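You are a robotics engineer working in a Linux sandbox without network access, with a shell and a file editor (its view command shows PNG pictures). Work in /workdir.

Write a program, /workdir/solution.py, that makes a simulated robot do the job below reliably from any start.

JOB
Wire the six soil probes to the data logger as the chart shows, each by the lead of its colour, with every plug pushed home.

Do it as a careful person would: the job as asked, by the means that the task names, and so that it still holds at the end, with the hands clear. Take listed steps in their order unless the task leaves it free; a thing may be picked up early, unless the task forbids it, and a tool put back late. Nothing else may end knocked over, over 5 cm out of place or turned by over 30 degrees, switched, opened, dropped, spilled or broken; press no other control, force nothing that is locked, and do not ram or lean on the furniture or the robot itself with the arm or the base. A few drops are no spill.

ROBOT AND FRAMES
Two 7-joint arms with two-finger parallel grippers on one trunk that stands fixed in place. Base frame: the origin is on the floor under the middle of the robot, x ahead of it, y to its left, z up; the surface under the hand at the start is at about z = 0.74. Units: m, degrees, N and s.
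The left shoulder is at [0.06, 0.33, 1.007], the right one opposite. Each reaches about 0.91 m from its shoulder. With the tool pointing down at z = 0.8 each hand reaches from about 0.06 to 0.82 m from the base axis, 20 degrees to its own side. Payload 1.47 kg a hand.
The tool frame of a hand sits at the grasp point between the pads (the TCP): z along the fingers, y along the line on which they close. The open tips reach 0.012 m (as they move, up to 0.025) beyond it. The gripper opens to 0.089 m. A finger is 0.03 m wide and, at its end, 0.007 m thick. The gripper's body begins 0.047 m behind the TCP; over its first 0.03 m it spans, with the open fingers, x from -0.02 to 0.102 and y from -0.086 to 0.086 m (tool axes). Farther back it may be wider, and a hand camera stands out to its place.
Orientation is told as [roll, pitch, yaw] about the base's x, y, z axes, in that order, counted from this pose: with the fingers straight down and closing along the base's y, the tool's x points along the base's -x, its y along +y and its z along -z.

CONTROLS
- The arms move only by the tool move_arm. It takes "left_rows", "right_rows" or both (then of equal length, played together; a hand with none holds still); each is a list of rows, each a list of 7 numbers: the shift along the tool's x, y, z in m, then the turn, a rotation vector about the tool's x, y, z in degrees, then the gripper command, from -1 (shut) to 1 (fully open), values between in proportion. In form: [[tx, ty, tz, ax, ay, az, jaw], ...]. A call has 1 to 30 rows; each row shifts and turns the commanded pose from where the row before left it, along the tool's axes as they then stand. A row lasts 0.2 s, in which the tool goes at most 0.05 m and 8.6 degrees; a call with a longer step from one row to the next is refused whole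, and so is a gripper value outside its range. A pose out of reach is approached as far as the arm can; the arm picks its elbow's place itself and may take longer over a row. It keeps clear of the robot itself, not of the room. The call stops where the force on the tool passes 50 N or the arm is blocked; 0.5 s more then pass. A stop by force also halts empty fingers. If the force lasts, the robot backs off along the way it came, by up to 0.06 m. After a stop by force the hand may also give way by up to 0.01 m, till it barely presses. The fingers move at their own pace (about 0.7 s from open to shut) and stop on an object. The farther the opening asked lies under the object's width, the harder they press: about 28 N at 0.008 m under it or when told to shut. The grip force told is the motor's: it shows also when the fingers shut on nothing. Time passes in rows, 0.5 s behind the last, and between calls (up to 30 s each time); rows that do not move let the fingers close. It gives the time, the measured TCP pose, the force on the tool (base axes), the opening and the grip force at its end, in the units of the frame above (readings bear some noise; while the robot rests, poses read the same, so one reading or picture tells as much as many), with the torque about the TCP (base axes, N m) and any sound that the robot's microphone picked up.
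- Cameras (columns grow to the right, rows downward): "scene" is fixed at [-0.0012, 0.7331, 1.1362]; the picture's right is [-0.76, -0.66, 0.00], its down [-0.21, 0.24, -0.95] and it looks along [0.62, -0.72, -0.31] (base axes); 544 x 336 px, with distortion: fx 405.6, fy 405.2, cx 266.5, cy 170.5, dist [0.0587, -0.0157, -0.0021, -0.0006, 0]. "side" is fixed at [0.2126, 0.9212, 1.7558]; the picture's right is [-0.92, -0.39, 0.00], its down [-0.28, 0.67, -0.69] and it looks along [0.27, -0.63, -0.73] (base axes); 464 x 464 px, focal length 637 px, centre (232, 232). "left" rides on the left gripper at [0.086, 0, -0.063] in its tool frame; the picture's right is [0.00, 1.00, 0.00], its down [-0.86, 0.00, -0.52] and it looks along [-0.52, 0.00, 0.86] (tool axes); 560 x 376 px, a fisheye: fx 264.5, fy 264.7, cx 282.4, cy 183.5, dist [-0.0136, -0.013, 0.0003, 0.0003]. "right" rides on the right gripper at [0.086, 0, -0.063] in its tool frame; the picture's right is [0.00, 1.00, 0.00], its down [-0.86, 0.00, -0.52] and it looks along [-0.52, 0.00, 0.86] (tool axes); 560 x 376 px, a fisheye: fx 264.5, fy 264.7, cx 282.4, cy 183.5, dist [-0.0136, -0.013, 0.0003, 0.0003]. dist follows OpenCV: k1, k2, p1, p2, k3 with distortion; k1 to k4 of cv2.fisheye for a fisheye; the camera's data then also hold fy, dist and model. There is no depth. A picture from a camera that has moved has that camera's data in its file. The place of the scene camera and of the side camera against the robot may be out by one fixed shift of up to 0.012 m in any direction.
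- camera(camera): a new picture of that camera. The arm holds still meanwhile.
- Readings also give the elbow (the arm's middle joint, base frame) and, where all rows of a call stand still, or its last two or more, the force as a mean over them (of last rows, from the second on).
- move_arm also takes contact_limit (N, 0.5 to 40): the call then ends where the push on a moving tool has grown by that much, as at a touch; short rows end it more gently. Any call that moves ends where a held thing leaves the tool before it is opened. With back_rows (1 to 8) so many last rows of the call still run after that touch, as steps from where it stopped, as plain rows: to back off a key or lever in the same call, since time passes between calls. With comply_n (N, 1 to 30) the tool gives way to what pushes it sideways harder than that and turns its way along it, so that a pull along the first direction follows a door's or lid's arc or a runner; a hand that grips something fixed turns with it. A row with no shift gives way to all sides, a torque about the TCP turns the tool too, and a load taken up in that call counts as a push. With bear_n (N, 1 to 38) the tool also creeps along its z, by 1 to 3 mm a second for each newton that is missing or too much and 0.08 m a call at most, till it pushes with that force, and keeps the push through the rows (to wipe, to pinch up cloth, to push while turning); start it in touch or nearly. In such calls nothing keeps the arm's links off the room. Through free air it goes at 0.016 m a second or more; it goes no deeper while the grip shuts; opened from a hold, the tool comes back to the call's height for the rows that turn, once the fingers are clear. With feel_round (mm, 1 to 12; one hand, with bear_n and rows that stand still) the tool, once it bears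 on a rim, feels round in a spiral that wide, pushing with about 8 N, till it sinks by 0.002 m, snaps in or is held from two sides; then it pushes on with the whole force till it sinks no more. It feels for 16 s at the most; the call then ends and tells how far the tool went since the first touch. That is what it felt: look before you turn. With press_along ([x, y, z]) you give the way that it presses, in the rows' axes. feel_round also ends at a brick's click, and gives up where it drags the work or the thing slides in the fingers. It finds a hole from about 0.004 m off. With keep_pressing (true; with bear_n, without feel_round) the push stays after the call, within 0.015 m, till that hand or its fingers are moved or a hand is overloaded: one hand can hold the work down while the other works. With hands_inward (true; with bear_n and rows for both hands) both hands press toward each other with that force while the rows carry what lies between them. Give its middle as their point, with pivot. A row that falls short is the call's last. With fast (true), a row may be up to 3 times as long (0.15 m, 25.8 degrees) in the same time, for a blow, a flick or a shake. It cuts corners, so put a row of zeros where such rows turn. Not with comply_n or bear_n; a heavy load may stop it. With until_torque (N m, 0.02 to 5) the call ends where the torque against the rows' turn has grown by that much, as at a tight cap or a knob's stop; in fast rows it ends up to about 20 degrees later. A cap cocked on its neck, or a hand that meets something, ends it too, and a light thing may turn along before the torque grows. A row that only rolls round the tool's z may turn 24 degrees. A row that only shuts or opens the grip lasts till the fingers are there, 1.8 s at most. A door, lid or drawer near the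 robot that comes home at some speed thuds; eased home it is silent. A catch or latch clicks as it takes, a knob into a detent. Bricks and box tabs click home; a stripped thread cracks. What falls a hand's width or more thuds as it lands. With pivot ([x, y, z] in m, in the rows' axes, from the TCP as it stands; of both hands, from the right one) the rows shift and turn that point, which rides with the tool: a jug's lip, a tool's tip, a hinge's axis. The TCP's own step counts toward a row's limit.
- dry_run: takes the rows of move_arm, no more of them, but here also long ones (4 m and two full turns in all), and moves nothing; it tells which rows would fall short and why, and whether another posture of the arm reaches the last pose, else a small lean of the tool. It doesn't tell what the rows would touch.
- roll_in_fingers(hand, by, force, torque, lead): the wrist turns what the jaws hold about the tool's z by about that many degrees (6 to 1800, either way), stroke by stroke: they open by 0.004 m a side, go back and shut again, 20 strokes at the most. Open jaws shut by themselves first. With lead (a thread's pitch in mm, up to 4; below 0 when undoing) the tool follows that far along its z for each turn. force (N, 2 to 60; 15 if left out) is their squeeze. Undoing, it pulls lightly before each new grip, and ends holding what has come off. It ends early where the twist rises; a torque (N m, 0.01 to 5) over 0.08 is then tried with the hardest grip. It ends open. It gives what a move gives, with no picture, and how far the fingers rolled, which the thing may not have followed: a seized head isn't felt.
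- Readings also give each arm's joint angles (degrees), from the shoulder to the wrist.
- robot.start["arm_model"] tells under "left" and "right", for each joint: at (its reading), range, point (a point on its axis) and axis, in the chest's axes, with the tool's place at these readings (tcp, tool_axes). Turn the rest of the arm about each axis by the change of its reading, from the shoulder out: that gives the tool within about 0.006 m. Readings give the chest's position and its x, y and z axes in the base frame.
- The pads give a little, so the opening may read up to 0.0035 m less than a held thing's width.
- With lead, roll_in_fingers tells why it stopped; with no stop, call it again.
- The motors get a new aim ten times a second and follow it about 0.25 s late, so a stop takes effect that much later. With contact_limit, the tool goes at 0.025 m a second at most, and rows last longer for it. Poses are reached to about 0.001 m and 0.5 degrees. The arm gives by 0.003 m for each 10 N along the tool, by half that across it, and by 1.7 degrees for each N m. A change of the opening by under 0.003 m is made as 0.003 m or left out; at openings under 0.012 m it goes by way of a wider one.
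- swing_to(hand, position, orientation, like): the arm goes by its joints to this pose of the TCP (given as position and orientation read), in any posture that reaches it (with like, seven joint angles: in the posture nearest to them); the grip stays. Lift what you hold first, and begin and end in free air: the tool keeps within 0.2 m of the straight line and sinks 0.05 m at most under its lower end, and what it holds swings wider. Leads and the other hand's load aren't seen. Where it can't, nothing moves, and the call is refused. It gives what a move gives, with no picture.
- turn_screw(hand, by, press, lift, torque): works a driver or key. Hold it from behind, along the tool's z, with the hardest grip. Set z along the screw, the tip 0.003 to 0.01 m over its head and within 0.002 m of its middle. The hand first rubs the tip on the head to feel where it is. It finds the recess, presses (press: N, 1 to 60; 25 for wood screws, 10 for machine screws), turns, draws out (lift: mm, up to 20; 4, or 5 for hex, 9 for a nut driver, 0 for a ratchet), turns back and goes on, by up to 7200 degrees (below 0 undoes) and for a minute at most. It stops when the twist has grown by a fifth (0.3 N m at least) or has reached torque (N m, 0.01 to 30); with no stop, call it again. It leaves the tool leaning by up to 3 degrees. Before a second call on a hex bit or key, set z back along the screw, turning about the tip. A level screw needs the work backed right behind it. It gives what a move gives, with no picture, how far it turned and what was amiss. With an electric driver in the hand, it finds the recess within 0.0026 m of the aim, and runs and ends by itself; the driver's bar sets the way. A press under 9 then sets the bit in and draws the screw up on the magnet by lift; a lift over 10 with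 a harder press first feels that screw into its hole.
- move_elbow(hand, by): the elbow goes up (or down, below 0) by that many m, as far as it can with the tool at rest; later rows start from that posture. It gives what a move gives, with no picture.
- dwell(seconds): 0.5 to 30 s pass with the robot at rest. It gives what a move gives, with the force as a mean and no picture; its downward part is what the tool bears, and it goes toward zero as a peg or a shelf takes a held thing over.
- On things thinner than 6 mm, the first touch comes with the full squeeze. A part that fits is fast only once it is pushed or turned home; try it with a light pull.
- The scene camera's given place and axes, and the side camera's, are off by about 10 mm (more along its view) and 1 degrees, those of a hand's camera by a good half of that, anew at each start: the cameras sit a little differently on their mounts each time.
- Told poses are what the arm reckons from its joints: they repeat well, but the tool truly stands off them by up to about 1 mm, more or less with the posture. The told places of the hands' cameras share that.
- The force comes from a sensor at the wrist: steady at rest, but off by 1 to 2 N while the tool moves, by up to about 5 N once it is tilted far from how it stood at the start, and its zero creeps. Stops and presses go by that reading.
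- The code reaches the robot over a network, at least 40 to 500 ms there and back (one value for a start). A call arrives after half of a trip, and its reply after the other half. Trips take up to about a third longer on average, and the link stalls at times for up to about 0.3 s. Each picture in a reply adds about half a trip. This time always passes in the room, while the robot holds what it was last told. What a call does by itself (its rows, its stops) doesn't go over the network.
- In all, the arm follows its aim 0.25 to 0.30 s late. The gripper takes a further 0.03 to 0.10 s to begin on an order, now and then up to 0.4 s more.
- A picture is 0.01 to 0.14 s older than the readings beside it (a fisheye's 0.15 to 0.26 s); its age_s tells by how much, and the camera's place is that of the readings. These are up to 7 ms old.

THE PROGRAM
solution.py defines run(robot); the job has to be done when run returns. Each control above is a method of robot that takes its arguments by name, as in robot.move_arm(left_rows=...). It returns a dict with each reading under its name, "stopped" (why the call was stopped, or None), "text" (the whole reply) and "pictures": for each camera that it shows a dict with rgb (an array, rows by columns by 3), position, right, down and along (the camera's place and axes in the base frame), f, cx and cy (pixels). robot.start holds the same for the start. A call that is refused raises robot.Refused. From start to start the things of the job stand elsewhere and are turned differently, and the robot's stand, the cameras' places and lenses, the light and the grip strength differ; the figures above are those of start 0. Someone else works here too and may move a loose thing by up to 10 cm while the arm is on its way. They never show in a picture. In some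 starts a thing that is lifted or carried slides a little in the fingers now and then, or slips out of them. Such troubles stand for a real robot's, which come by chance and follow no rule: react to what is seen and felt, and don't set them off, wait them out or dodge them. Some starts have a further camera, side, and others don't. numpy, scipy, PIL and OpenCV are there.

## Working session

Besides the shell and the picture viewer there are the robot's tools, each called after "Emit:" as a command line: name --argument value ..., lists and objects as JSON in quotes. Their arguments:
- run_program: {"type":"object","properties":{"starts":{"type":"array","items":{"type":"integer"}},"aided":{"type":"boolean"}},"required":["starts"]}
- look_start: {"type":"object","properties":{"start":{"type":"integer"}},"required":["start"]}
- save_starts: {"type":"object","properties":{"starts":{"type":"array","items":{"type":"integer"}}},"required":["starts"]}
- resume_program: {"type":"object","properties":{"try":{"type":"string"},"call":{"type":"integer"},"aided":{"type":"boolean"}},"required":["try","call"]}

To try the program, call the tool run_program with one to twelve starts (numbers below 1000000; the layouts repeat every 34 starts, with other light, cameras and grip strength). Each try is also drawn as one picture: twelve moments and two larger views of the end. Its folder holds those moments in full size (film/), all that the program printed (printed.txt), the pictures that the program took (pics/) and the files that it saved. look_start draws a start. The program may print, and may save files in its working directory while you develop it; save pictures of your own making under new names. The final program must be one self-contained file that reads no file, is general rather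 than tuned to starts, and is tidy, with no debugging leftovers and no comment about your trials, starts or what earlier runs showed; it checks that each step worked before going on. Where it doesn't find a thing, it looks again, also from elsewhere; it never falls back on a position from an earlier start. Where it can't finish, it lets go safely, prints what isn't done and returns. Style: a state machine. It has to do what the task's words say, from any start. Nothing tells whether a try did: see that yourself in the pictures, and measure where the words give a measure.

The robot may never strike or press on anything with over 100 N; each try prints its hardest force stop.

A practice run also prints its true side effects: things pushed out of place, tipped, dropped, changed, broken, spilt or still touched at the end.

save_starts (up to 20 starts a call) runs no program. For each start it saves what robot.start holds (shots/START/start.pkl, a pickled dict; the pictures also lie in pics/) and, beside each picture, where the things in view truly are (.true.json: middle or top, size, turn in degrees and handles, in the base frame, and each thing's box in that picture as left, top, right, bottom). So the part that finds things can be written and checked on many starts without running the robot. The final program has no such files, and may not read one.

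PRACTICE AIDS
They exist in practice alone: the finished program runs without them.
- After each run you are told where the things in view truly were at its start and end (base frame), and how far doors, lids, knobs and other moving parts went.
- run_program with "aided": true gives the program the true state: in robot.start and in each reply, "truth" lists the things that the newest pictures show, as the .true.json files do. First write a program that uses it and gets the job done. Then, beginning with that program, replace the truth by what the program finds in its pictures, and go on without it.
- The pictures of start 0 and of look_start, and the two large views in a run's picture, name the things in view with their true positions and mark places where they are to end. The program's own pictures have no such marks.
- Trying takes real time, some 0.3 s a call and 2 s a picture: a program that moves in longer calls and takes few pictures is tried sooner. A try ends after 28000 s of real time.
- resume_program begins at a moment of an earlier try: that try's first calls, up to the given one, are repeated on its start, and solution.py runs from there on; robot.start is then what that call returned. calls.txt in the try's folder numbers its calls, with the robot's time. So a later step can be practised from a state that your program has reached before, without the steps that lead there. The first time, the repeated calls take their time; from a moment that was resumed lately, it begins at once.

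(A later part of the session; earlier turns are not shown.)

```bash
cd /workdir; cat src/p6_plan.py
```

```text
# ---------------------------------------------------------------- what is where, and what to do next

GRIP_GAP = 0.022
CARRY_HEIGHT = 0.09
FINGER_DEPTH = 0.0245
FINGER_TIPS = np.array([[x, y * side, FINGER_DEPTH] for x in np.linspace(-0.016, 0.016, 9)
                        for y in (0.011, 0.0145, 0.018) for side in (1, -1)])
GRIPPER_SECTIONS = np.array([  # tool z, least and greatest x, half width
    [0.0245, -0.016, 0.016, 0.018], [0.011, -0.016, 0.016, 0.025], [-0.018, -0.016, 0.016, 0.027],
    [-0.032, -0.014, 0.014, 0.044], [-0.043, -0.007, 0.007, 0.062], [-0.05, -0.007, 0.007, 0.062],
    [-0.045, -0.024, 0.024, 0.048], [-0.065, -0.026, 0.026, 0.053], [-0.085, -0.028, 0.028, 0.05],
    [-0.105, -0.03, 0.03, 0.049], [-0.085, -0.055, -0.03, 0.018], [-0.05, 0.075, 0.108, 0.016]])
OPEN_HULL, HOLDING_HULL, SHUT_HULL = (
    np.array([[x, y * (half - closing * (high < 0.02 and z > -0.06)), z] for z, low, high, half in GRIPPER_SECTIONS
              for x in np.linspace(low, high, 3) for y in np.linspace(-1, 1, 5)])
    for closing in (0, GRIP_GAP / 2 - BARREL_RADIUS, GRIP_GAP / 2))
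STANDOFF = 0.02
LEAST_CLEARANCE = 0.005
RAKE_ROLL, RAKE_STROKE = 38 * DEG, 0.045
HOLD_APART = 0.095  # at least, between the socket and the fingers that hold the logger down
RELAY_COST, RAKE_COST = 0.15, 0.25  # over that of the easiest way straight into a socket


@dataclass(frozen=True)
class Grip:
    """The fingers' lean and roll, the barrel's place from the pads' middle, and the hand's turn from the plug's
    heading, in degrees and millimetres."""
    lean: int
    roll: int
    ahead: int
    aside: int = 0
    turn: int = 0

    @property
    def on_lead(self):
        return self.ahead > 40

    @property
    def gaps(self):
        """Between what the gripper reads when it has this part of the plug, and nothing else."""
        if self.on_lead or self.ahead < -25:
            return 0.002, 0.0045
        return (0.005, 0.0105) if self.ahead > 25 else (0.009, 0.0138)


# A firm grip lets the barrel's front stand out, so that it can be pushed home.
# A slight one, also on the boot, the pin or the lead, serves to lay the plug elsewhere.
FIRM_GRIPS = [Grip(lean, roll, 9) for lean, roll in ((3, 0), (7, 0), (3, 7), (3, -7), (7, 7), (7, -7), (12, 0))]
SLIGHT_GRIPS = [Grip(0, roll, ahead) for roll in (0, 7, -7, 12, -12, 16, -16, 20, -20)
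                for ahead in (9, -5, 18, -16, 32, -32, 51, 69, 87, 105) if abs(roll) <= 12 or abs(ahead) < 20]
SLIGHT_GRIPS += [replace(grip, turn=180) for grip in SLIGHT_GRIPS if abs(grip.roll) in (0, 12) and abs(grip.ahead) < 20]


@dataclass(frozen=True)
class Twist:
    """The hand's roll at a socket, and how far it swings to either side while it pushes, in degrees."""
    roll: int
    swing: int


TWISTS = [Twist(roll, swing) for roll in (0, 7, -7, 14, -14, 20, -20, 26, -26) for swing in (12, 9, 6)]
WIDEST_ROLL = {"logger": 32, "planter": 26}


def first_hold(socket, lean):
    """A plug in the hand's frame, when it was taken from the table."""
    return Plug(socket.colour, np.array([0.009, 0, -0.0225]), 0.0, -lean * DEG)


def second_hold(socket, lean):
    """A plug in the hand's frame, when it was taken as it stuck in its socket."""
    return Plug(socket.colour, np.array([0.0105, 0, -0.018]), 0.0, -lean * DEG)


def hand_frame(axes):
    """The tool's axes named like the base's: x toward the held plug's pin, z up."""
    return axes @ FINGERS_DOWN


def fingertips(place, axes):
    return place + FINGER_DEPTH * axes[:, 2]


def hull_at(place, axes, hull=OPEN_HULL):
    return place + hull @ axes.T


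def parking(side, middle):
    """Where the hand of this side waits while the other one works round the middle."""
    return np.array([0.33, np.clip(middle[1] + 0.4 * side, -0.38, 0.56), 0.97])


@dataclass
class Route:
    """A way to take a plug into a socket. With a spot, or with a stroke of the shut fingers that rakes it
    away from a box, it only gets the plug to a better place on the table."""
    arm: Arm
    posture: Posture
    plug: Plug
    pose: tuple  # of the hand, down at the plug
    cost: float
    grip: Grip = None
    socket: Socket = None
    twist: Twist = None
    spot: Plug = None
    stroke: np.ndarray = None


def cheapest(routes):
    return min((route for route in routes if route is not None), key=lambda route: route.cost, default=None)


class Bench:
    """The boxes, the sockets and the loose plugs as last seen, and the routes that they allow."""

    def __init__(self, arms, boxes, sockets):
        self.arms, self.boxes, self.sockets = arms, boxes, sockets
        self.table_z = np.mean([box.middle[2] for box in boxes]) - SOCKET_HEIGHT
        self.loose = {colour: [] for colour in HUES}
        self.points = table_grid(boxes)
        self.room = np.zeros(self.points.shape[:2])
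        self.front = boxes[LOGGER].middle[0]  # a plug that lies nearer to the robot is close to the table's edge
        self.all_stances = [(arm, posture) for arm in arms.values() for posture in (ELBOW_UP[arm.hand], ELBOW_IN)]
        self.stance = None  # the arm at work and its posture
        self.attempts = Counter()  # by colour, since its last plug went home
        self.missed_places = []  # where the fingers failed to get a plug
        self.used_spots = []
        self.known_twists = {}
        self.missed_sockets = []  # where a plug failed to go in, and with which stance

    def place_box(self, number, box):
        self.boxes[number], self.known_twists = box, {}

    def place_of(self, socket):
        return self.boxes[socket.box].sockets[socket.number]

    def seated(self, socket):
        """The plug as it stands when it is home in the socket."""
        box = self.boxes[socket.box]
        return Plug(socket.colour, self.place_of(socket) - BARREL_HALF * box.inward, box.yaw)

    def stuck(self, views, socket):
        """The plug that one of the views shows in the socket, home or not. None if there is none."""
        guess = self.seated(socket).moved(np.array([-0.004, 0, 0, 0, 0]))
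        plugs = (fit_plug([view], guess, np.array([0.01, 0.0003, 0.00005, 0.03, 0.02])) for view in views)
        return next((plug for plug in plugs if plug.score > 0.65), None)

    def is_bare(self, views, socket):
        """Whether the views show the socket with no plug in it."""
        marks = (find_mark(view, self.boxes[socket.box], self.place_of(socket), 0.002) for view in views)
        return self.stuck(views, socket) is None and any(mark is not None for mark in marks)

    def resting(self, plug):
        """A loose plug as it can lie: flat on the table, unless it was clearly seen to lie on something."""
        rise = plug.rise if abs(plug.rise) > 4 * DEG else 0.0
        lowest = self.table_z + BARREL_RADIUS + BARREL_HALF * abs(np.sin(rise))
        return replace(plug, middle=at_height(plug.middle, max(plug.middle[2], lowest)), rise=rise)

    def empty(self, colour):
        return [socket for socket in self.sockets if socket.colour == colour and not socket.done]

    def wanted(self, colour):
        """The best seen loose plugs of a colour, as many as it has empty sockets."""
        return self.loose[colour][:len(self.empty(colour))]

    def filled(self, box):
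        return [socket.number for socket in self.sockets if socket.box == box and socket.done]

    def box_distance(self, points):
        return np.min([box.distance(points) for box in self.boxes], 0)

    def update(self, view):
        """Notes the plugs and the free room that the view shows. Returns the plugs."""
        points, visible = self.points, open_table(view, self.points, self.boxes)
        rays = unit(points - view.place)
        for socket in self.sockets:
            if socket.done:
                visible &= sum(self.seated(socket).outline(view.place, rays, 0.001)) < 0.1
        maps = {name: image * visible for name, image in colour_maps(view, points, MAP_STEP).items()}
        found = [plug for plug in distinct([plug for colour in HUES for plug in find_plugs(maps, points, colour)])
                 if self.empty(plug.colour)]
        bare = visible & (sum(maps.values()) < 0.6) & (np.log(view.sample(points).max(2) + 6) > view.grey.max() - 1)
        for plug in found:
            bare &= norm(points - plug.tip) > 0.003
        bare = cv2.morphologyEx(bare.astype(np.uint8), cv2.MORPH_CLOSE, np.ones((2, 2), np.uint8))
        self.room = cv2.distanceTransform(bare, cv2.DIST_L2, 3) * MAP_STEP
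        for colour, plugs in self.loose.items():
            plugs = [replace(plug, score=0.98 * plug.score) for plug in plugs
                     if self.room.flat[norm(points - plug.middle).argmin()] < 0.003]
            self.loose[colour] = distinct(plugs + [plug for plug in found if plug.colour == colour])[:2]
        return found

    def forget(self, plug):
        self.loose[plug.colour] = [other for other in self.loose[plug.colour]
                                   if norm(other.middle - plug.middle) > PLUG_SPACING]

    def note(self, plug):
        self.forget(plug)
        self.loose[plug.colour].insert(0, plug)

    def neighbours(self, plug):
        return [other for colour in HUES for other in self.wanted(colour)
                if PLUG_SPACING < norm(other.middle - plug.middle) < 0.06]

    # ------------------------------------------------------------ poses of the hand

    def grip_pose(self, plug, grip):
        """The pose round a lying plug in which the fingers just touch the table."""
        part, yaw = plug.part(-grip.ahead / 1000)
        axes = attitude(yaw + grip.turn * DEG, grip.lean * DEG + plug.rise * (grip.lean > 0), grip.roll * DEG)
        line = part + axes[:, 1] * grip.aside / 1000
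        return line + axes[:, 2] * (self.table_z - (FINGER_TIPS @ axes[2]).min() - line[2]) / axes[2, 2], axes

    def socket_pose(self, socket, held, roll, depth):
        """The pose that puts the tip of a held plug this deep into the socket."""
        box = self.boxes[socket.box]
        axes = attitude(box.yaw, -held.rise, roll * DEG)
        return self.place_of(socket) + depth * box.inward - hand_frame(axes) @ held.tip, axes

    def clearance(self, place, axes, hull=OPEN_HULL):
        """How far the gripper stays from the boxes and from the plugs in them."""
        hull = hull_at(place, axes, hull)
        return min([self.box_distance(hull).min()]
                   + [self.seated(socket).distance(hull).min() - 0.001 for socket in self.sockets if socket.done])

    def finger_room(self, plug, grip):
        """How far the fingers stay from this plug and from its neighbours when they come down round it."""
        place, axes = self.grip_pose(plug, grip)
        tips = place + FINGER_TIPS @ axes.T
        tips += np.outer(plug.middle[2] - tips[:, 2], axes[:, 2] / axes[2, 2])
        return min(other.distance(tips).min() for other in [plug, *self.neighbours(plug)])

    def last_joint(self, arm, posture, place, axes):
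        """The last joint's angle at a pose, or None where the arm can't well get there."""
        angle, stretch, elbow = arm.model.solve(place, axes, posture.swivel)
        middle = self.boxes[LOGGER].middle
        apart = min(norm((point - parking(-arm.side, middle))[:2]) for point in (place, place + 0.08 * axes[:, 0]))
        if 0.24 < stretch < 0.627 and -158 * DEG < angle < 165 * DEG and apart > 0.19 and elbow[1] > middle[1] - 0.42:
            return angle
        return None

    def joins(self, route, goal):
        """Whether the arm gets from the plug to a pose, turning the hand the short way."""
        joints = [self.last_joint(route.arm, route.posture, *pose) for pose in (route.pose, goal)]
        return None not in joints and route.arm.model.whole_turns(route.pose, joints[0], goal, joints[1]) == 0

    # ------------------------------------------------------------ routes

    def stances(self, plug, pose, cost, **details):
        """A route for each arm and posture that reaches the pose."""
        cost += sum(0.2 * ramp(norm(fingertips(*pose) - place), 0.03, 0.005) for place in self.missed_places)
        return [Route(*stance, plug, pose, cost + 0.008 * (stance != self.stance), **details)
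                for stance in self.all_stances if self.last_joint(*stance, *pose) is not None]

    def takes(self, plug, grips):
        """The ways to take hold of a plug, the cheapest first."""
        takes = []
        for grip in grips:
            tightness = {aside: 40 * max(0, 0.002 - self.finger_room(plug, replace(grip, aside=aside))) + 0.002 * abs(aside)
                         for aside in ((0, 2, -2, 4, -4, 6, -6) if self.neighbours(plug) else (0,))}
            grip = replace(grip, aside=min(tightness, key=tightness.get))
            pose = self.grip_pose(plug, grip)
            if self.clearance(*pose) > LEAST_CLEARANCE:
                cost = (0.002 * (grip.lean + abs(grip.roll) + abs(grip.ahead - 9) + grip.turn / 9) + tightness[grip.aside]
                        + (1.5 if grip.on_lead else 0.4) * plug.clutter[np.abs(PLUG_SPAN + grip.ahead) < 20].max())
                takes += self.stances(plug, pose, cost, grip=grip)
        return sorted(takes, key=lambda take: take.cost)

    def strain(self, arm, posture, socket, held, twist):
        """A cost for how near the arm gets to its limits as it twists the plug home. None if it passes them."""
        home, *swung = (self.socket_pose(socket, held, twist.roll + side * twist.swing, PIN_LENGTH + 0.006)
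                        for side in (0, 1, -1))
        if self.last_joint(arm, posture, *home) is None:
            return None
        angle, stretch = np.abs([arm.model.solve(*pose, posture.swivel)[:2] for pose in swung]).max(0)
        if stretch > 0.638 or angle > 170 * DEG:
            return None
        return max(0, angle / DEG - 150) / 1000 + max(0, stretch - 0.62)

    def twists(self, socket):
        """The twists for which the boxes and their plugs leave room at a socket, as (cost, lean, twist).

        The cheapest comes first, and costs nothing. A small swing takes more force, and a wide lean grips the plug
        less deeply. Both tell most at a box's ends.
        """
        key, box, options = (socket.box, socket.number), self.boxes[socket.box], []
        if key in self.known_twists:
            return self.known_twists[key]
        offset = norm(self.place_of(socket) - box.middle)
        around = [thing for thing in self.boxes + [self.seated(other) for other in self.sockets
                                                   if other.done and other is not socket]
                  if thing is not box and thing.distance(self.place_of(socket)) < 0.12]
        for lean, twist in product({grip.lean for grip in FIRM_GRIPS}, TWISTS):
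            rolls = twist.roll - twist.swing, twist.roll + twist.swing
            before, home, beyond = (
                np.vstack([hull_at(*self.socket_pose(socket, first_hold(socket, lean), roll, depth), HOLDING_HULL)
                           for roll in rolls]) for depth in (-STANDOFF, PIN_LENGTH, PIN_LENGTH + 0.004))
            room = min((thing.distance(np.vstack([before, beyond])).min() for thing in around), default=1)
            if room > 0.002 and box.distance(home).min() > LEAST_CLEARANCE:
                cost = (0.002 * abs(twist.roll) + (0.01 + 0.15 * offset) * (12 - twist.swing) + 8 * max(0, 0.012 - room)
                        + 0.02 * max(0, abs(twist.roll) + twist.swing - WIDEST_ROLL[box.kind]) + 0.6 * offset * (lean > 7))
                options.append((cost, lean, twist))
        options.sort(key=lambda option: option[0])
        options = list(dropwhile(lambda option: all(
            self.strain(*stance, socket, first_hold(socket, option[1]), option[2]) is None
            for stance in self.all_stances), options))
        self.known_twists[key] = [(cost - options[0][0], lean, twist) for cost, lean, twist in options]
        return self.known_twists[key]

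    def into_socket(self, take, socket):
        """The take as a route to the socket, if the arm gets there with room to twist the plug. Else None."""
        held = take.plug.seen_from(take.pose[0], hand_frame(take.pose[1]))
        for cost, _, twist in [option for option in self.twists(socket) if option[1] == take.grip.lean][:9]:
            strain = self.strain(take.arm, take.posture, socket, held, twist)
            if strain is not None and self.joins(take, self.socket_pose(socket, held, twist.roll, PIN_LENGTH)):
                cost += strain + 0.06 * self.missed_sockets.count((socket, take.arm, take.posture))
                return replace(take, socket=socket, twist=twist, cost=take.cost + cost)
        return None

    def direct_route(self, plug, socket):
        best = None
        for take in self.takes(plug, FIRM_GRIPS):
            if best is None or take.cost < best.cost:
                best = cheapest([best, self.into_socket(take, socket)])
        return best

    def spots(self, plug):
        """Places and headings in which the plug could be laid down, the handiest first."""
        points, room = self.points[::16, ::16].reshape(-1, 3), self.room[::16, ::16].ravel()
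        usable = (self.box_distance(points) > 0.085) & (points[:, 0] > self.front) & (room > 0.006)
        for other in self.sockets:
            if other.colour == plug.colour and other.done:
                usable &= norm(points - self.place_of(other)) < 0.42
        for other in [other for other in self.used_spots if other.colour == plug.colour][-3:]:
            usable &= norm(points - other.middle) > 0.05
        spots = [(abs(norm(point - plug.middle) - 0.04) + 0.04 * abs(turn) + 8 * max(0, 0.032 - free),
                  Plug(plug.colour, point, wrap(plug.yaw + turn), score=1.0))
                 for point, free in zip(points[usable], room[usable]) for turn in np.arange(-150, 151, 30) * DEG]
        return [spot for _, spot in sorted(spots, key=lambda entry: entry[0])[:500]]

    def relay_route(self, takes, socket):
        """A route by one of the best takes to a free spot from which the plug can go straight to the socket."""
        takes = [take for take in takes if take.cost < takes[0].cost + 0.03][:6]
        for spot in self.spots(takes[0].plug) if takes else ():
            poses = ((take, self.grip_pose(spot, take.grip)) for take in takes)
            take = next((take for take, pose in poses if self.joins(take, pose) and self.clearance(*pose) > 0.01), None)
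            spring = np.clip(0.6 * wrap(takes[0].plug.yaw - spot.yaw), -0.5, 0.5)  # the lead turns the plug back
            onward = (self.direct_route(replace(spot, yaw=spot.yaw + turn), socket)
                      for turn in (min(spring, -0.2), max(spring, 0.2)))
            if take and all(route and route.cost < RELAY_COST for route in onward):
                return replace(take, socket=socket, spot=spot, cost=take.cost + RELAY_COST)
        return None

    def rake_route(self, plug, socket):
        """A route that brings the shut fingers down between a box and a plug close to it, or its lead."""
        targets = [(plug.middle, 0.015, 0)] + [(plug.tail[i], 0.006, TAIL_STEP * i) for i in range(2, len(plug.tail))]
        routes = []
        for (target, margin, distance), side in product(targets if self.box_distance(plug.middle) < 0.06 else (), (1, -1)):
            box = min(self.boxes, key=lambda box: box.distance(target))
            axes = attitude(box.yaw + side * np.pi / 2, 0, -side * RAKE_ROLL)
            for slack in (0.005, 0.0025, 0, -0.002, -0.004):
                edge = at_height(target + (margin + slack) * box.inward, self.table_z)
                place, squeeze = edge - axes @ [0, side * 0.007, FINGER_DEPTH], max(0, -slack)
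                room = min(self.clearance(place + lift * UP, axes, SHUT_HULL) for lift in (0, 0.018))
                if room > LEAST_CLEARANCE - squeeze / 2:
                    routes += self.stances(plug, (place, axes), RAKE_COST + 0.3 * distance + 40 * squeeze, socket=socket,
                                           stroke=-(RAKE_STROKE + 0.6 * distance) * box.inward)
                    break
        return cheapest(route for route in routes if self.joins(route, (route.pose[0] + route.stroke, route.pose[1])))

    def route(self, plug, socket):
        """The cheapest route for the plug, or None."""
        direct = self.direct_route(plug, socket)
        if direct and direct.cost < RELAY_COST:
            return direct
        return cheapest([direct, self.relay_route(self.takes(plug, SLIGHT_GRIPS), socket), self.rake_route(plug, socket)])

    def push_route(self, arm, socket):
        """A route by which this arm takes the plug that sticks in a socket, to push it on. Or None."""
        poses = {grip: self.socket_pose(socket, second_hold(socket, grip.lean), 0, PIN_LENGTH)
                 for grip in FIRM_GRIPS if grip.roll == 0}
        takes = [Route(arm, posture, self.seated(socket), pose, cost + 0.002 * grip.lean, grip)
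                 for grip, pose in poses.items()
                 for posture, cost in ((ELBOW_UP[arm.hand], 0), (ELBOW_OUT, 0.01), (ELBOW_IN, 0.03))]
        return cheapest(self.into_socket(take, socket) for take in takes)

    def held_route(self, socket):
        """A route to push the plug on while the other hand holds the logger, best on the side of its middle."""
        box, routes = self.boxes[LOGGER], []
        for pusher, holder in permutations(self.arms.values()):
            route = self.push_route(pusher, socket)
            off_middle = route and abs((fingertips(*self.holding_pose(holder, route)) - box.middle) @ box.across)
            if route and off_middle < box.SHAPES[box.kind][2] / 2 - 0.02:
                routes.append(replace(route, cost=route.cost + 2 * off_middle))
        return cheapest(routes)

    def holding_pose(self, arm, route):
        """The pose in which this arm's fingertips stand on the logger, clear of the hand on the route."""
        socket, box = route.socket, self.boxes[LOGGER]
        toward = max(0, -arm.side * route.twist.roll)
        roll = arm.side * (20 + toward / 2)
        tips = (self.place_of(socket) - arm.side * (HOLD_APART + 0.002 * toward) * box.across + 0.035 * box.inward
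                + (box.SHAPES[box.kind][4] - SOCKET_HEIGHT) * UP)
        for lean in range(10, 60, 3):
            axes = attitude(arm.model.azimuth(tips) + np.pi, -lean * DEG, roll * DEG)
            place = tips - FINGER_DEPTH * axes[:, 2]
            if arm.model.solve(place, axes, ELBOW_UP[arm.hand].swivel)[1] < 0.61:
                break
        return place, axes

    def carry_path(self, start, goal):
        """Poses that take a held plug from one pose to another, low over the table and round the boxes."""
        poses = [(at_height(start[0], max(start[0][2], self.table_z + 0.055)), start[1])]
        for place, axes in poses_between(start, goal, 7):
            place = at_height(place, self.table_z + CARRY_HEIGHT)
            while self.box_distance(place) < 0.085 or self.clearance(place, axes) < 0.01:
                place = place - 0.005 * self.boxes[LOGGER].inward
            poses.append((place, axes))
        return poses + [goal]

    # ------------------------------------------------------------ the order of the work

    def exposure(self, plug):
        """How badly the plug is placed for waiting: close to a box, or close to the table's edge."""
        return ramp(self.box_distance(plug.middle), 0.08, 0.04) + ramp(plug.middle[0] - self.front, 0.03, -0.04)

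    def covering(self, socket, plug):
        """How likely a lead in this socket is to lie over the plug. It runs out in a V toward its other socket."""
        start, inward = self.place_of(socket), self.boxes[socket.box].inward
        bend = np.mean([self.place_of(other) for other in self.sockets if other.colour == socket.colour], 0) - 0.24 * inward
        course = np.vstack([np.linspace(start, start - 0.07 * inward, 5), np.linspace(start - 0.07 * inward, bend, 12)])
        return ramp(norm((course - plug.middle)[:, :2]).min(), 0.06, 0.02) * (1 + self.exposure(plug))

    def next_route(self):
        """The route to take next, or None.

        The planters come first: no hand can hold them, and a lead that is fast at one end can't be pushed off
        the table. Then comes what is badly placed, easy to get, and would lie least over the plugs that wait.
        """
        moves = []
        for colour in HUES:
            plugs, sockets = self.wanted(colour), self.empty(colour)
            effort = [[min(getattr(self.direct_route(plug, socket), "cost", 1), RELAY_COST) for socket in sockets]
                      for plug in plugs]
            for i, j in np.ndindex(len(plugs), len(sockets)):
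                plug, socket = plugs[i], sockets[j]
                rivals = [(other, its_socket) for name in HUES if name != colour for other in self.wanted(name)
                          for its_socket in self.empty(name)[:1]]
                moves.append((0.5 * len(sockets) * (socket.box == LOGGER) - 0.15 * self.exposure(plug)
                              + 0.1 * sum(self.covering(socket, other) - self.covering(its_socket, plug) / len(sockets)
                                          for other, its_socket in rivals)
                              + 0.5 * (effort[i][j] + (effort[1 - i][1 - j] if len(plugs) > 1 else 0))
                              + 0.02 * self.attempts[colour], plug, socket))
        best, best_rank = None, np.inf
        for rank, plug, socket in sorted(moves, key=lambda move: move[0]):
            route = self.route(plug, socket) if rank < best_rank else None
            if route and rank + max(0, route.cost - RAKE_COST) < best_rank:
                best, best_rank = route, rank + max(0, route.cost - RAKE_COST)
        return best
```

```bash
cd /workdir; sed -n 1,290p src/p7_job.py
```

```text
# ---------------------------------------------------------------- the job

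SURVEY_STATIONS = [  # from the logger: back and to the arm's own side; then height, lean and outward yaw
    (0.10, 0.00, 1.05, 48, 0), (0.18, 0.00, 0.95, 45, 0), (0.17, 0.02, 0.92, 20, 25), (0.16, 0.17, 0.93, 35, 20),
    (0.14, 0.12, 0.92, 0, 10), (0.17, 0.13, 0.94, -20, 20), (0.17, 0.03, 0.92, 0, 50), (0.20, 0.03, 0.94, -10, 85)]
TABLE_STATIONS = SURVEY_STATIONS[4:]
STATION_SHIFTS = np.array([[0, 0, 0], [-0.03, 0.05, 0.02], [0.02, -0.04, 0.01]])
EMPTY_GAP, FIRM_GAP = 0.0015, 0.01255  # what the gripper reads: at most when empty, at least with the barrel well inside
POKES = np.array(  # to the right and up
    [[0, 0.5], [0, 2.7], [0, -1.7], [2.2, 0.5], [-2.2, 0.5], [0, 4.9], [0, -3.9], [0, 0.5]]) / 1000
SAFE_DEPTH = 0.011  # a pin that is less deep in its socket may fall out
MOST_TROUBLES, MOST_STEPS, MOST_REGRIPS, MOST_RETRIES = 40, 500, 7, 3


class State(Enum):
    SURVEY = auto()    # find the boxes, read the chart, find the plugs
    PLAN = auto()      # choose the next plug, its socket and the arm
    SEARCH = auto()    # look for plugs that are missing
    LOOK = auto()      # see the plug afresh from above
    RAKE = auto()      # draw it away from a box
    GRIP = auto()
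    PUT_DOWN = auto()  # lay it where it can be gripped better
    CARRY = auto()
    AIM = auto()       # measure the socket's place
    FEEL = auto()      # find the hole with the pin
    PUSH = auto()
    REGRIP = auto()    # take the plug anew where it sticks in its socket
    HOLD = auto()      # press the logger down with the other hand
    RELEASE = auto()
    RECOVER = auto()
    INSPECT = auto()
    RETRY = auto()
    FINISH = auto()
    REPORT = auto()
    END = auto()


class Job:
    """The state machine. The method of a state's name does its step and returns the next state."""

    def __init__(self, robot):
        readings = dict(robot.start)
        self.arms = {hand: Arm(robot, hand, readings) for hand in HANDS}
        self.arm = self.arms["left"]  # the arm at work
        self.holder = None  # the other arm while it holds the logger down; else it is parked
        self.middle = np.array([0.62, 0.05, TABLE_Z])  # where the work centres, until the logger is found
        self.bench = self.route = self.first_boxes = None
        self.held = None  # the plug in the hand's frame
        self.overhead = None  # the last view of the plug from above
        self.unloaded = None  # the force and the torque that the sensor reads just before the pin touches
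        self.pokes = []  # the places round the socket that are still to be tried
        self.failed = None  # the state that ran into the last trouble
        self.snagged = self.logger_slides = False
        self.steps = self.troubles = self.searches = self.looks = self.regrips = self.retries = 0

    def step(self, state):
        self.steps += 1
        left = min(MOST_STEPS - self.steps, MOST_TROUBLES - self.troubles)
        if left < (0 if self.held is None else -10) and state is not State.REPORT:
            state = State.FINISH
        try:
            return getattr(self, state.name.lower())()
        except Trouble as trouble:
            print(f"{state.name}: {trouble}")
            self.troubles, self.failed, self.snagged = self.troubles + 1, state, isinstance(trouble, Snag)
            return State.REPORT if state is State.FINISH else State.RECOVER

    # ------------------------------------------------------------ looking about

    def engage(self, arm, posture, place, axes, rest=0):
        """Brings an empty hand to a pose in free air, with the other hand out of its way."""
        if arm is not self.arm:
            self.arm.park(parking(self.arm.side, self.middle))
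            self.arm = arm
        arm.go(posture, place, axes, rest)

    def tour(self, arm, stations, shift):
        """The views from these stations."""
        for number, (back, aside, z, lean, yaw) in enumerate(stations):
            place = at_height(self.middle + [-back, arm.side * aside, 0], z) + shift
            least = arm.side * arm.model.azimuth(place) + (45 if arm.hand == "right" else 30) * DEG
            axes = attitude(arm.side * max(yaw * DEG, least), lean * DEG)
            place = arm.model.within_reach(place, axes)
            if number == 0:
                self.engage(arm, ELBOW_UP[arm.hand], place, axes, rest=3)
            else:
                arm.travel(place, axes, rest=3)
            yield arm.look()

    def find_the_boxes(self):
        arm, boxes, views = self.arms["right"], {}, []
        for x, y in ((0.45, 0.04), (0.43, 0.14), (0.45, -0.06), (0.39, 0.08), (0.50, 0.0)):
            self.engage(arm, ELBOW_UP["right"], np.array([x, y, 1.0]), attitude(0, 45 * DEG), rest=3)
            views.append(arm.look())
            loggers = find_boxes(views[-1], "logger")
            if loggers:
                self.middle = boxes.setdefault(LOGGER, loggers[0]).middle
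                for planter in find_boxes(views[-1], "planter"):
                    boxes.setdefault(LOGGER + (1 if planter.middle[1] < self.middle[1] else -1), planter)
            if len(boxes) == 3:
                return [boxes[i] for i in range(3)], views
        raise Trouble("the logger and the planters are not all in sight")

    def survey(self):
        boxes, chart_views = self.find_the_boxes()
        shift = STATION_SHIFTS[self.troubles % len(STATION_SHIFTS)]
        tours = {hand: list(self.tour(arm, SURVEY_STATIONS, shift)) for hand, arm in self.arms.items()}
        views = chart_views + tours["right"] + tours["left"]
        boxes, mounts, misses = calibrate(views, boxes)
        if np.median(np.concatenate(misses)) > 0.6:
            raise Trouble("the views of the sockets don't agree")
        points = table_grid(boxes)[::4, ::4]
        for hand, arm in self.arms.items():
            table = np.vstack([view.sample(points)[open_table(view, points, boxes)] for view in tours[hand]])
            arm.mount, arm.grey = mounts[hand], np.median(np.log(table + 6), 0)
        for view in views:
            view.grey = self.arms[view.hand].grey
        for box in boxes:
            box.labels = learn_labels(views, box)
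        sockets = read_chart(chart_views + [view for tour in tours.values() for view in tour[:2]], boxes)
        if sockets is None:
            raise Trouble("the chart can't be read")
        self.bench, self.first_boxes = Bench(self.arms, boxes, sockets), list(boxes)
        plugs = [plug for tour in tours.values() for view in tour[-len(TABLE_STATIONS):]
                 for plug in self.bench.update(view)]
        self.bench.front = min([plug.middle[0] for plug in plugs if plug.score > 0.85], default=self.bench.front) + 0.04
        return State.PLAN

    def search(self):
        if self.searches >= 2 * len(STATION_SHIFTS):
            return State.FINISH
        arm = self.arm if self.searches % 2 == 0 else self.arms[HANDS[self.arm.hand == HANDS[0]]]
        shift = STATION_SHIFTS[self.searches // 2]
        self.searches += 1
        for view in self.tour(arm, TABLE_STATIONS, shift):
            if self.bench.update(view):
                break
        return State.PLAN

    def track(self, number):
        """Measures a box's place anew. Returns how far it has moved, and the views that it took."""
        arm, box, filled, views = self.arm, self.bench.boxes[number], self.bench.filled(number), []
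        for step in (np.zeros(3), 0.025 * (UP - box.inward + box.across), 0.025 * (UP - box.inward - 2 * box.across)):
            if step.any():
                arm.shift(step, rest=3, contact_limit=6)
            views.append(arm.look())
            found = track_box(views[-1], box, filled) or track_box(views[-1], search_box(views[-1], box), filled)
            if found:
                self.bench.place_box(number, found)
                return norm(found.sockets - box.sockets).max(), views
        raise Trouble(f"the sockets of a {box.kind} are not in sight")

    # ------------------------------------------------------------ on the table

    def plan(self):
        if all(socket.done for socket in self.bench.sockets):
            return State.INSPECT
        self.route, self.looks = self.bench.next_route(), 0
        if self.route is None:
            return State.SEARCH
        self.bench.attempts[self.route.plug.colour] += 1
        return State.LOOK

    def look(self):
        bench, route = self.bench, self.route
        place, axes = route.pose
        place = route.arm.model.within_reach(at_height(place, TRAVEL_Z), axes)
        self.engage(route.arm, route.posture, place, axes, rest=3)
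        bench.stance = route.arm, route.posture
        self.arm.set_gap(GRIP_GAP)
        self.overhead = self.arm.look()
        bench.forget(route.plug)
        plug = min((plug for plug in bench.update(self.overhead)
                    if plug.colour == route.plug.colour and norm(plug.middle - route.plug.middle) < 0.025),
                   key=lambda plug: norm(plug.middle - route.plug.middle) - 0.02 * plug.score, default=route.plug)
        unseen = plug is route.plug
        plug, *_ = plugs = [fit_plug([self.overhead], seen, np.array([0.01, 0.01, 0.0005, 0.3, 0.02]))
                            for seen in [plug, *bench.neighbours(plug)]]
        if unseen and (plug.score < 0.6 or norm(plug.middle - route.plug.middle) > 0.006):
            return State.PLAN if route.grip else State.RAKE
        for fitted in plugs:
            if fitted.score > 0.5:
                bench.note(bench.resting(fitted))
        self.looks += 1
        if self.looks < 3 or norm(plug.middle - route.plug.middle) > 0.003:
            self.route = bench.route(bench.resting(plug), route.socket)
        if self.route is None or (self.route.cost > route.cost + RELAY_COST and bench.attempts[plug.colour] < 3):
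            return State.PLAN
        if bench.stance != (self.route.arm, self.route.posture) or self.arm.angle_to(self.route.pose[1]) > 35 * DEG:
            return State.LOOK
        return State.GRIP if self.route.grip else State.RAKE

    def rake(self):
        arm, (place, axes) = self.arm, self.route.pose
        arm.move((place + 0.018 * UP - 0.1 * axes[:, 2], axes))
        arm.set_gap(0)
        arm.move((place + 0.018 * UP, axes), contact_limit=4)
        arm.feel_toward(place + 0.0015 * UP, 3, 0.0015)
        arm.feel_toward(arm.aim[0] + self.route.stroke, 6, 0.003)
        arm.rise()
        self.bench.missed_places.append(fingertips(place, axes))
        self.bench.forget(self.route.plug)
        self.bench.note(replace(self.route.plug, middle=self.route.plug.middle + 0.03 * unit(self.route.stroke)))
        return State.PLAN

    def grip(self):
        bench, route, arm = self.bench, self.route, self.arm
        plug, (place, axes) = route.plug, route.pose
        arm.move((place - 0.1 * axes[:, 2], axes))
        arm.move((place - 0.04 * axes[:, 2], axes), rest=2, contact_limit=6)
        if not route.grip.on_lead:
            plug = bench.resting(fit_plug([self.overhead, arm.look()], plug, np.array([0.005, 0.005, 0.001, 0.2, 0.05])))
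            if plug.score < 0.4 or norm(plug.middle - route.plug.middle) > 0.006:
                raise Trouble(f"the {plug.colour} plug is not where it was")
        if not self.close_on(*bench.grip_pose(plug, route.grip)):
            raise Trouble(f"the fingers don't get the {plug.colour} plug alone")
        bench.forget(plug)
        held = plug.seen_from(arm.place, hand_frame(arm.axes))
        self.held = replace(held, middle=held.middle * [1, 0, 1], yaw=0.0)
        arm.shift(0.0025 * UP)
        back = arm.place - 0.035 * heading(plug.yaw), arm.axes
        covered = plug.clutter[PLUG_SPAN > -route.grip.ahead].max(initial=0) > 0.5  # the pin would lift another lead
        if covered and not route.grip.on_lead and bench.clearance(*back) > LEAST_CLEARANCE:
            self.haul([back])
        if route.spot is not None:
            return State.PUT_DOWN
        if arm.gap < FIRM_GAP or (held.middle - 0.009 * held.axis)[2] < 0.001 - FINGER_DEPTH:
            raise Trouble(f"the {plug.colour} plug is not held well enough to be pushed")
        return State.CARRY

    def close_on(self, place, axes):
        """Feels down to the table round a plug and shuts the fingers. Returns whether they hold one thing."""
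        arm, back, (least, most) = self.arm, -axes[:, 2], self.route.grip.gaps
        arm.move((place + 0.018 * back, axes), contact_limit=6)
        if not arm.feel_toward(place + 0.006 * back, 4, 0.002):
            arm.feel_toward(place - 0.003 * back, 4, 0.0008)
        arm.shift(0.0007 * UP)
        if arm.place[2] - place[2] > 0.006:
            return False
        closed = arm.set_gap(0)
        if closed and arm.gap > most:  # a lead that lies beside the plug may be caught too
            arm.set_gap(GRIP_GAP)
            arm.move((place + 0.0045 * UP, axes))
            closed = arm.set_gap(0)
        return closed and least < arm.gap < most

    def check_hold(self):
        if self.arm.gap < (FIRM_GAP if self.route.spot is None else EMPTY_GAP):
            raise Trouble(f"the {self.held.colour} plug has slipped in the fingers")

    def haul(self, poses):
        """Carries the plug so slowly that a lead which draws taut stops the hand before it shifts a box."""
        arm, passed = self.arm, [self.arm.pose]
        for pose in poses:
            for _ in range(3):
                arrived = arm.play(arm.steps(pose, stride=0.003), contact_limit=4) and arm.is_at(*pose)
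                self.check_hold()
                if arrived or norm(arm.tug) > 2.2:
                    break
            if not arrived or norm(arm.tug) > 3.5:
                arm.move(*passed[:-3:-1], stride=0.004, contact_limit=10)
                raise Snag(f"the hand with the {self.held.colour} plug is held back")
            passed.append(pose)

    def put_down(self):
        bench, arm, spot = self.bench, self.arm, self.route.spot
        bench.used_spots.append(spot)
        place, axes = bench.grip_pose(spot, replace(self.route.grip, aside=0))
        self.haul(bench.carry_path(arm.pose, (place + 0.015 * UP, axes)))
        arm.feel_toward(place + 0.001 * UP, 3, 0.001)
        arm.set_gap(GRIP_GAP)
        self.held = None
        bench.note(spot)
        self.route, self.looks = bench.route(spot, self.route.socket), 0
        return State.LOOK if self.route else State.PLAN

    # ------------------------------------------------------------ into the socket

    def socket_pose(self, depth):
        return self.bench.socket_pose(self.route.socket, self.held, self.route.twist.roll, depth)

    @property
    def box(self):
        return self.bench.boxes[self.route.socket.box]

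    @property
    def offset(self):
        """How far the socket lies to the right of its box's middle."""
        return (self.bench.place_of(self.route.socket) - self.box.middle) @ self.box.across
```

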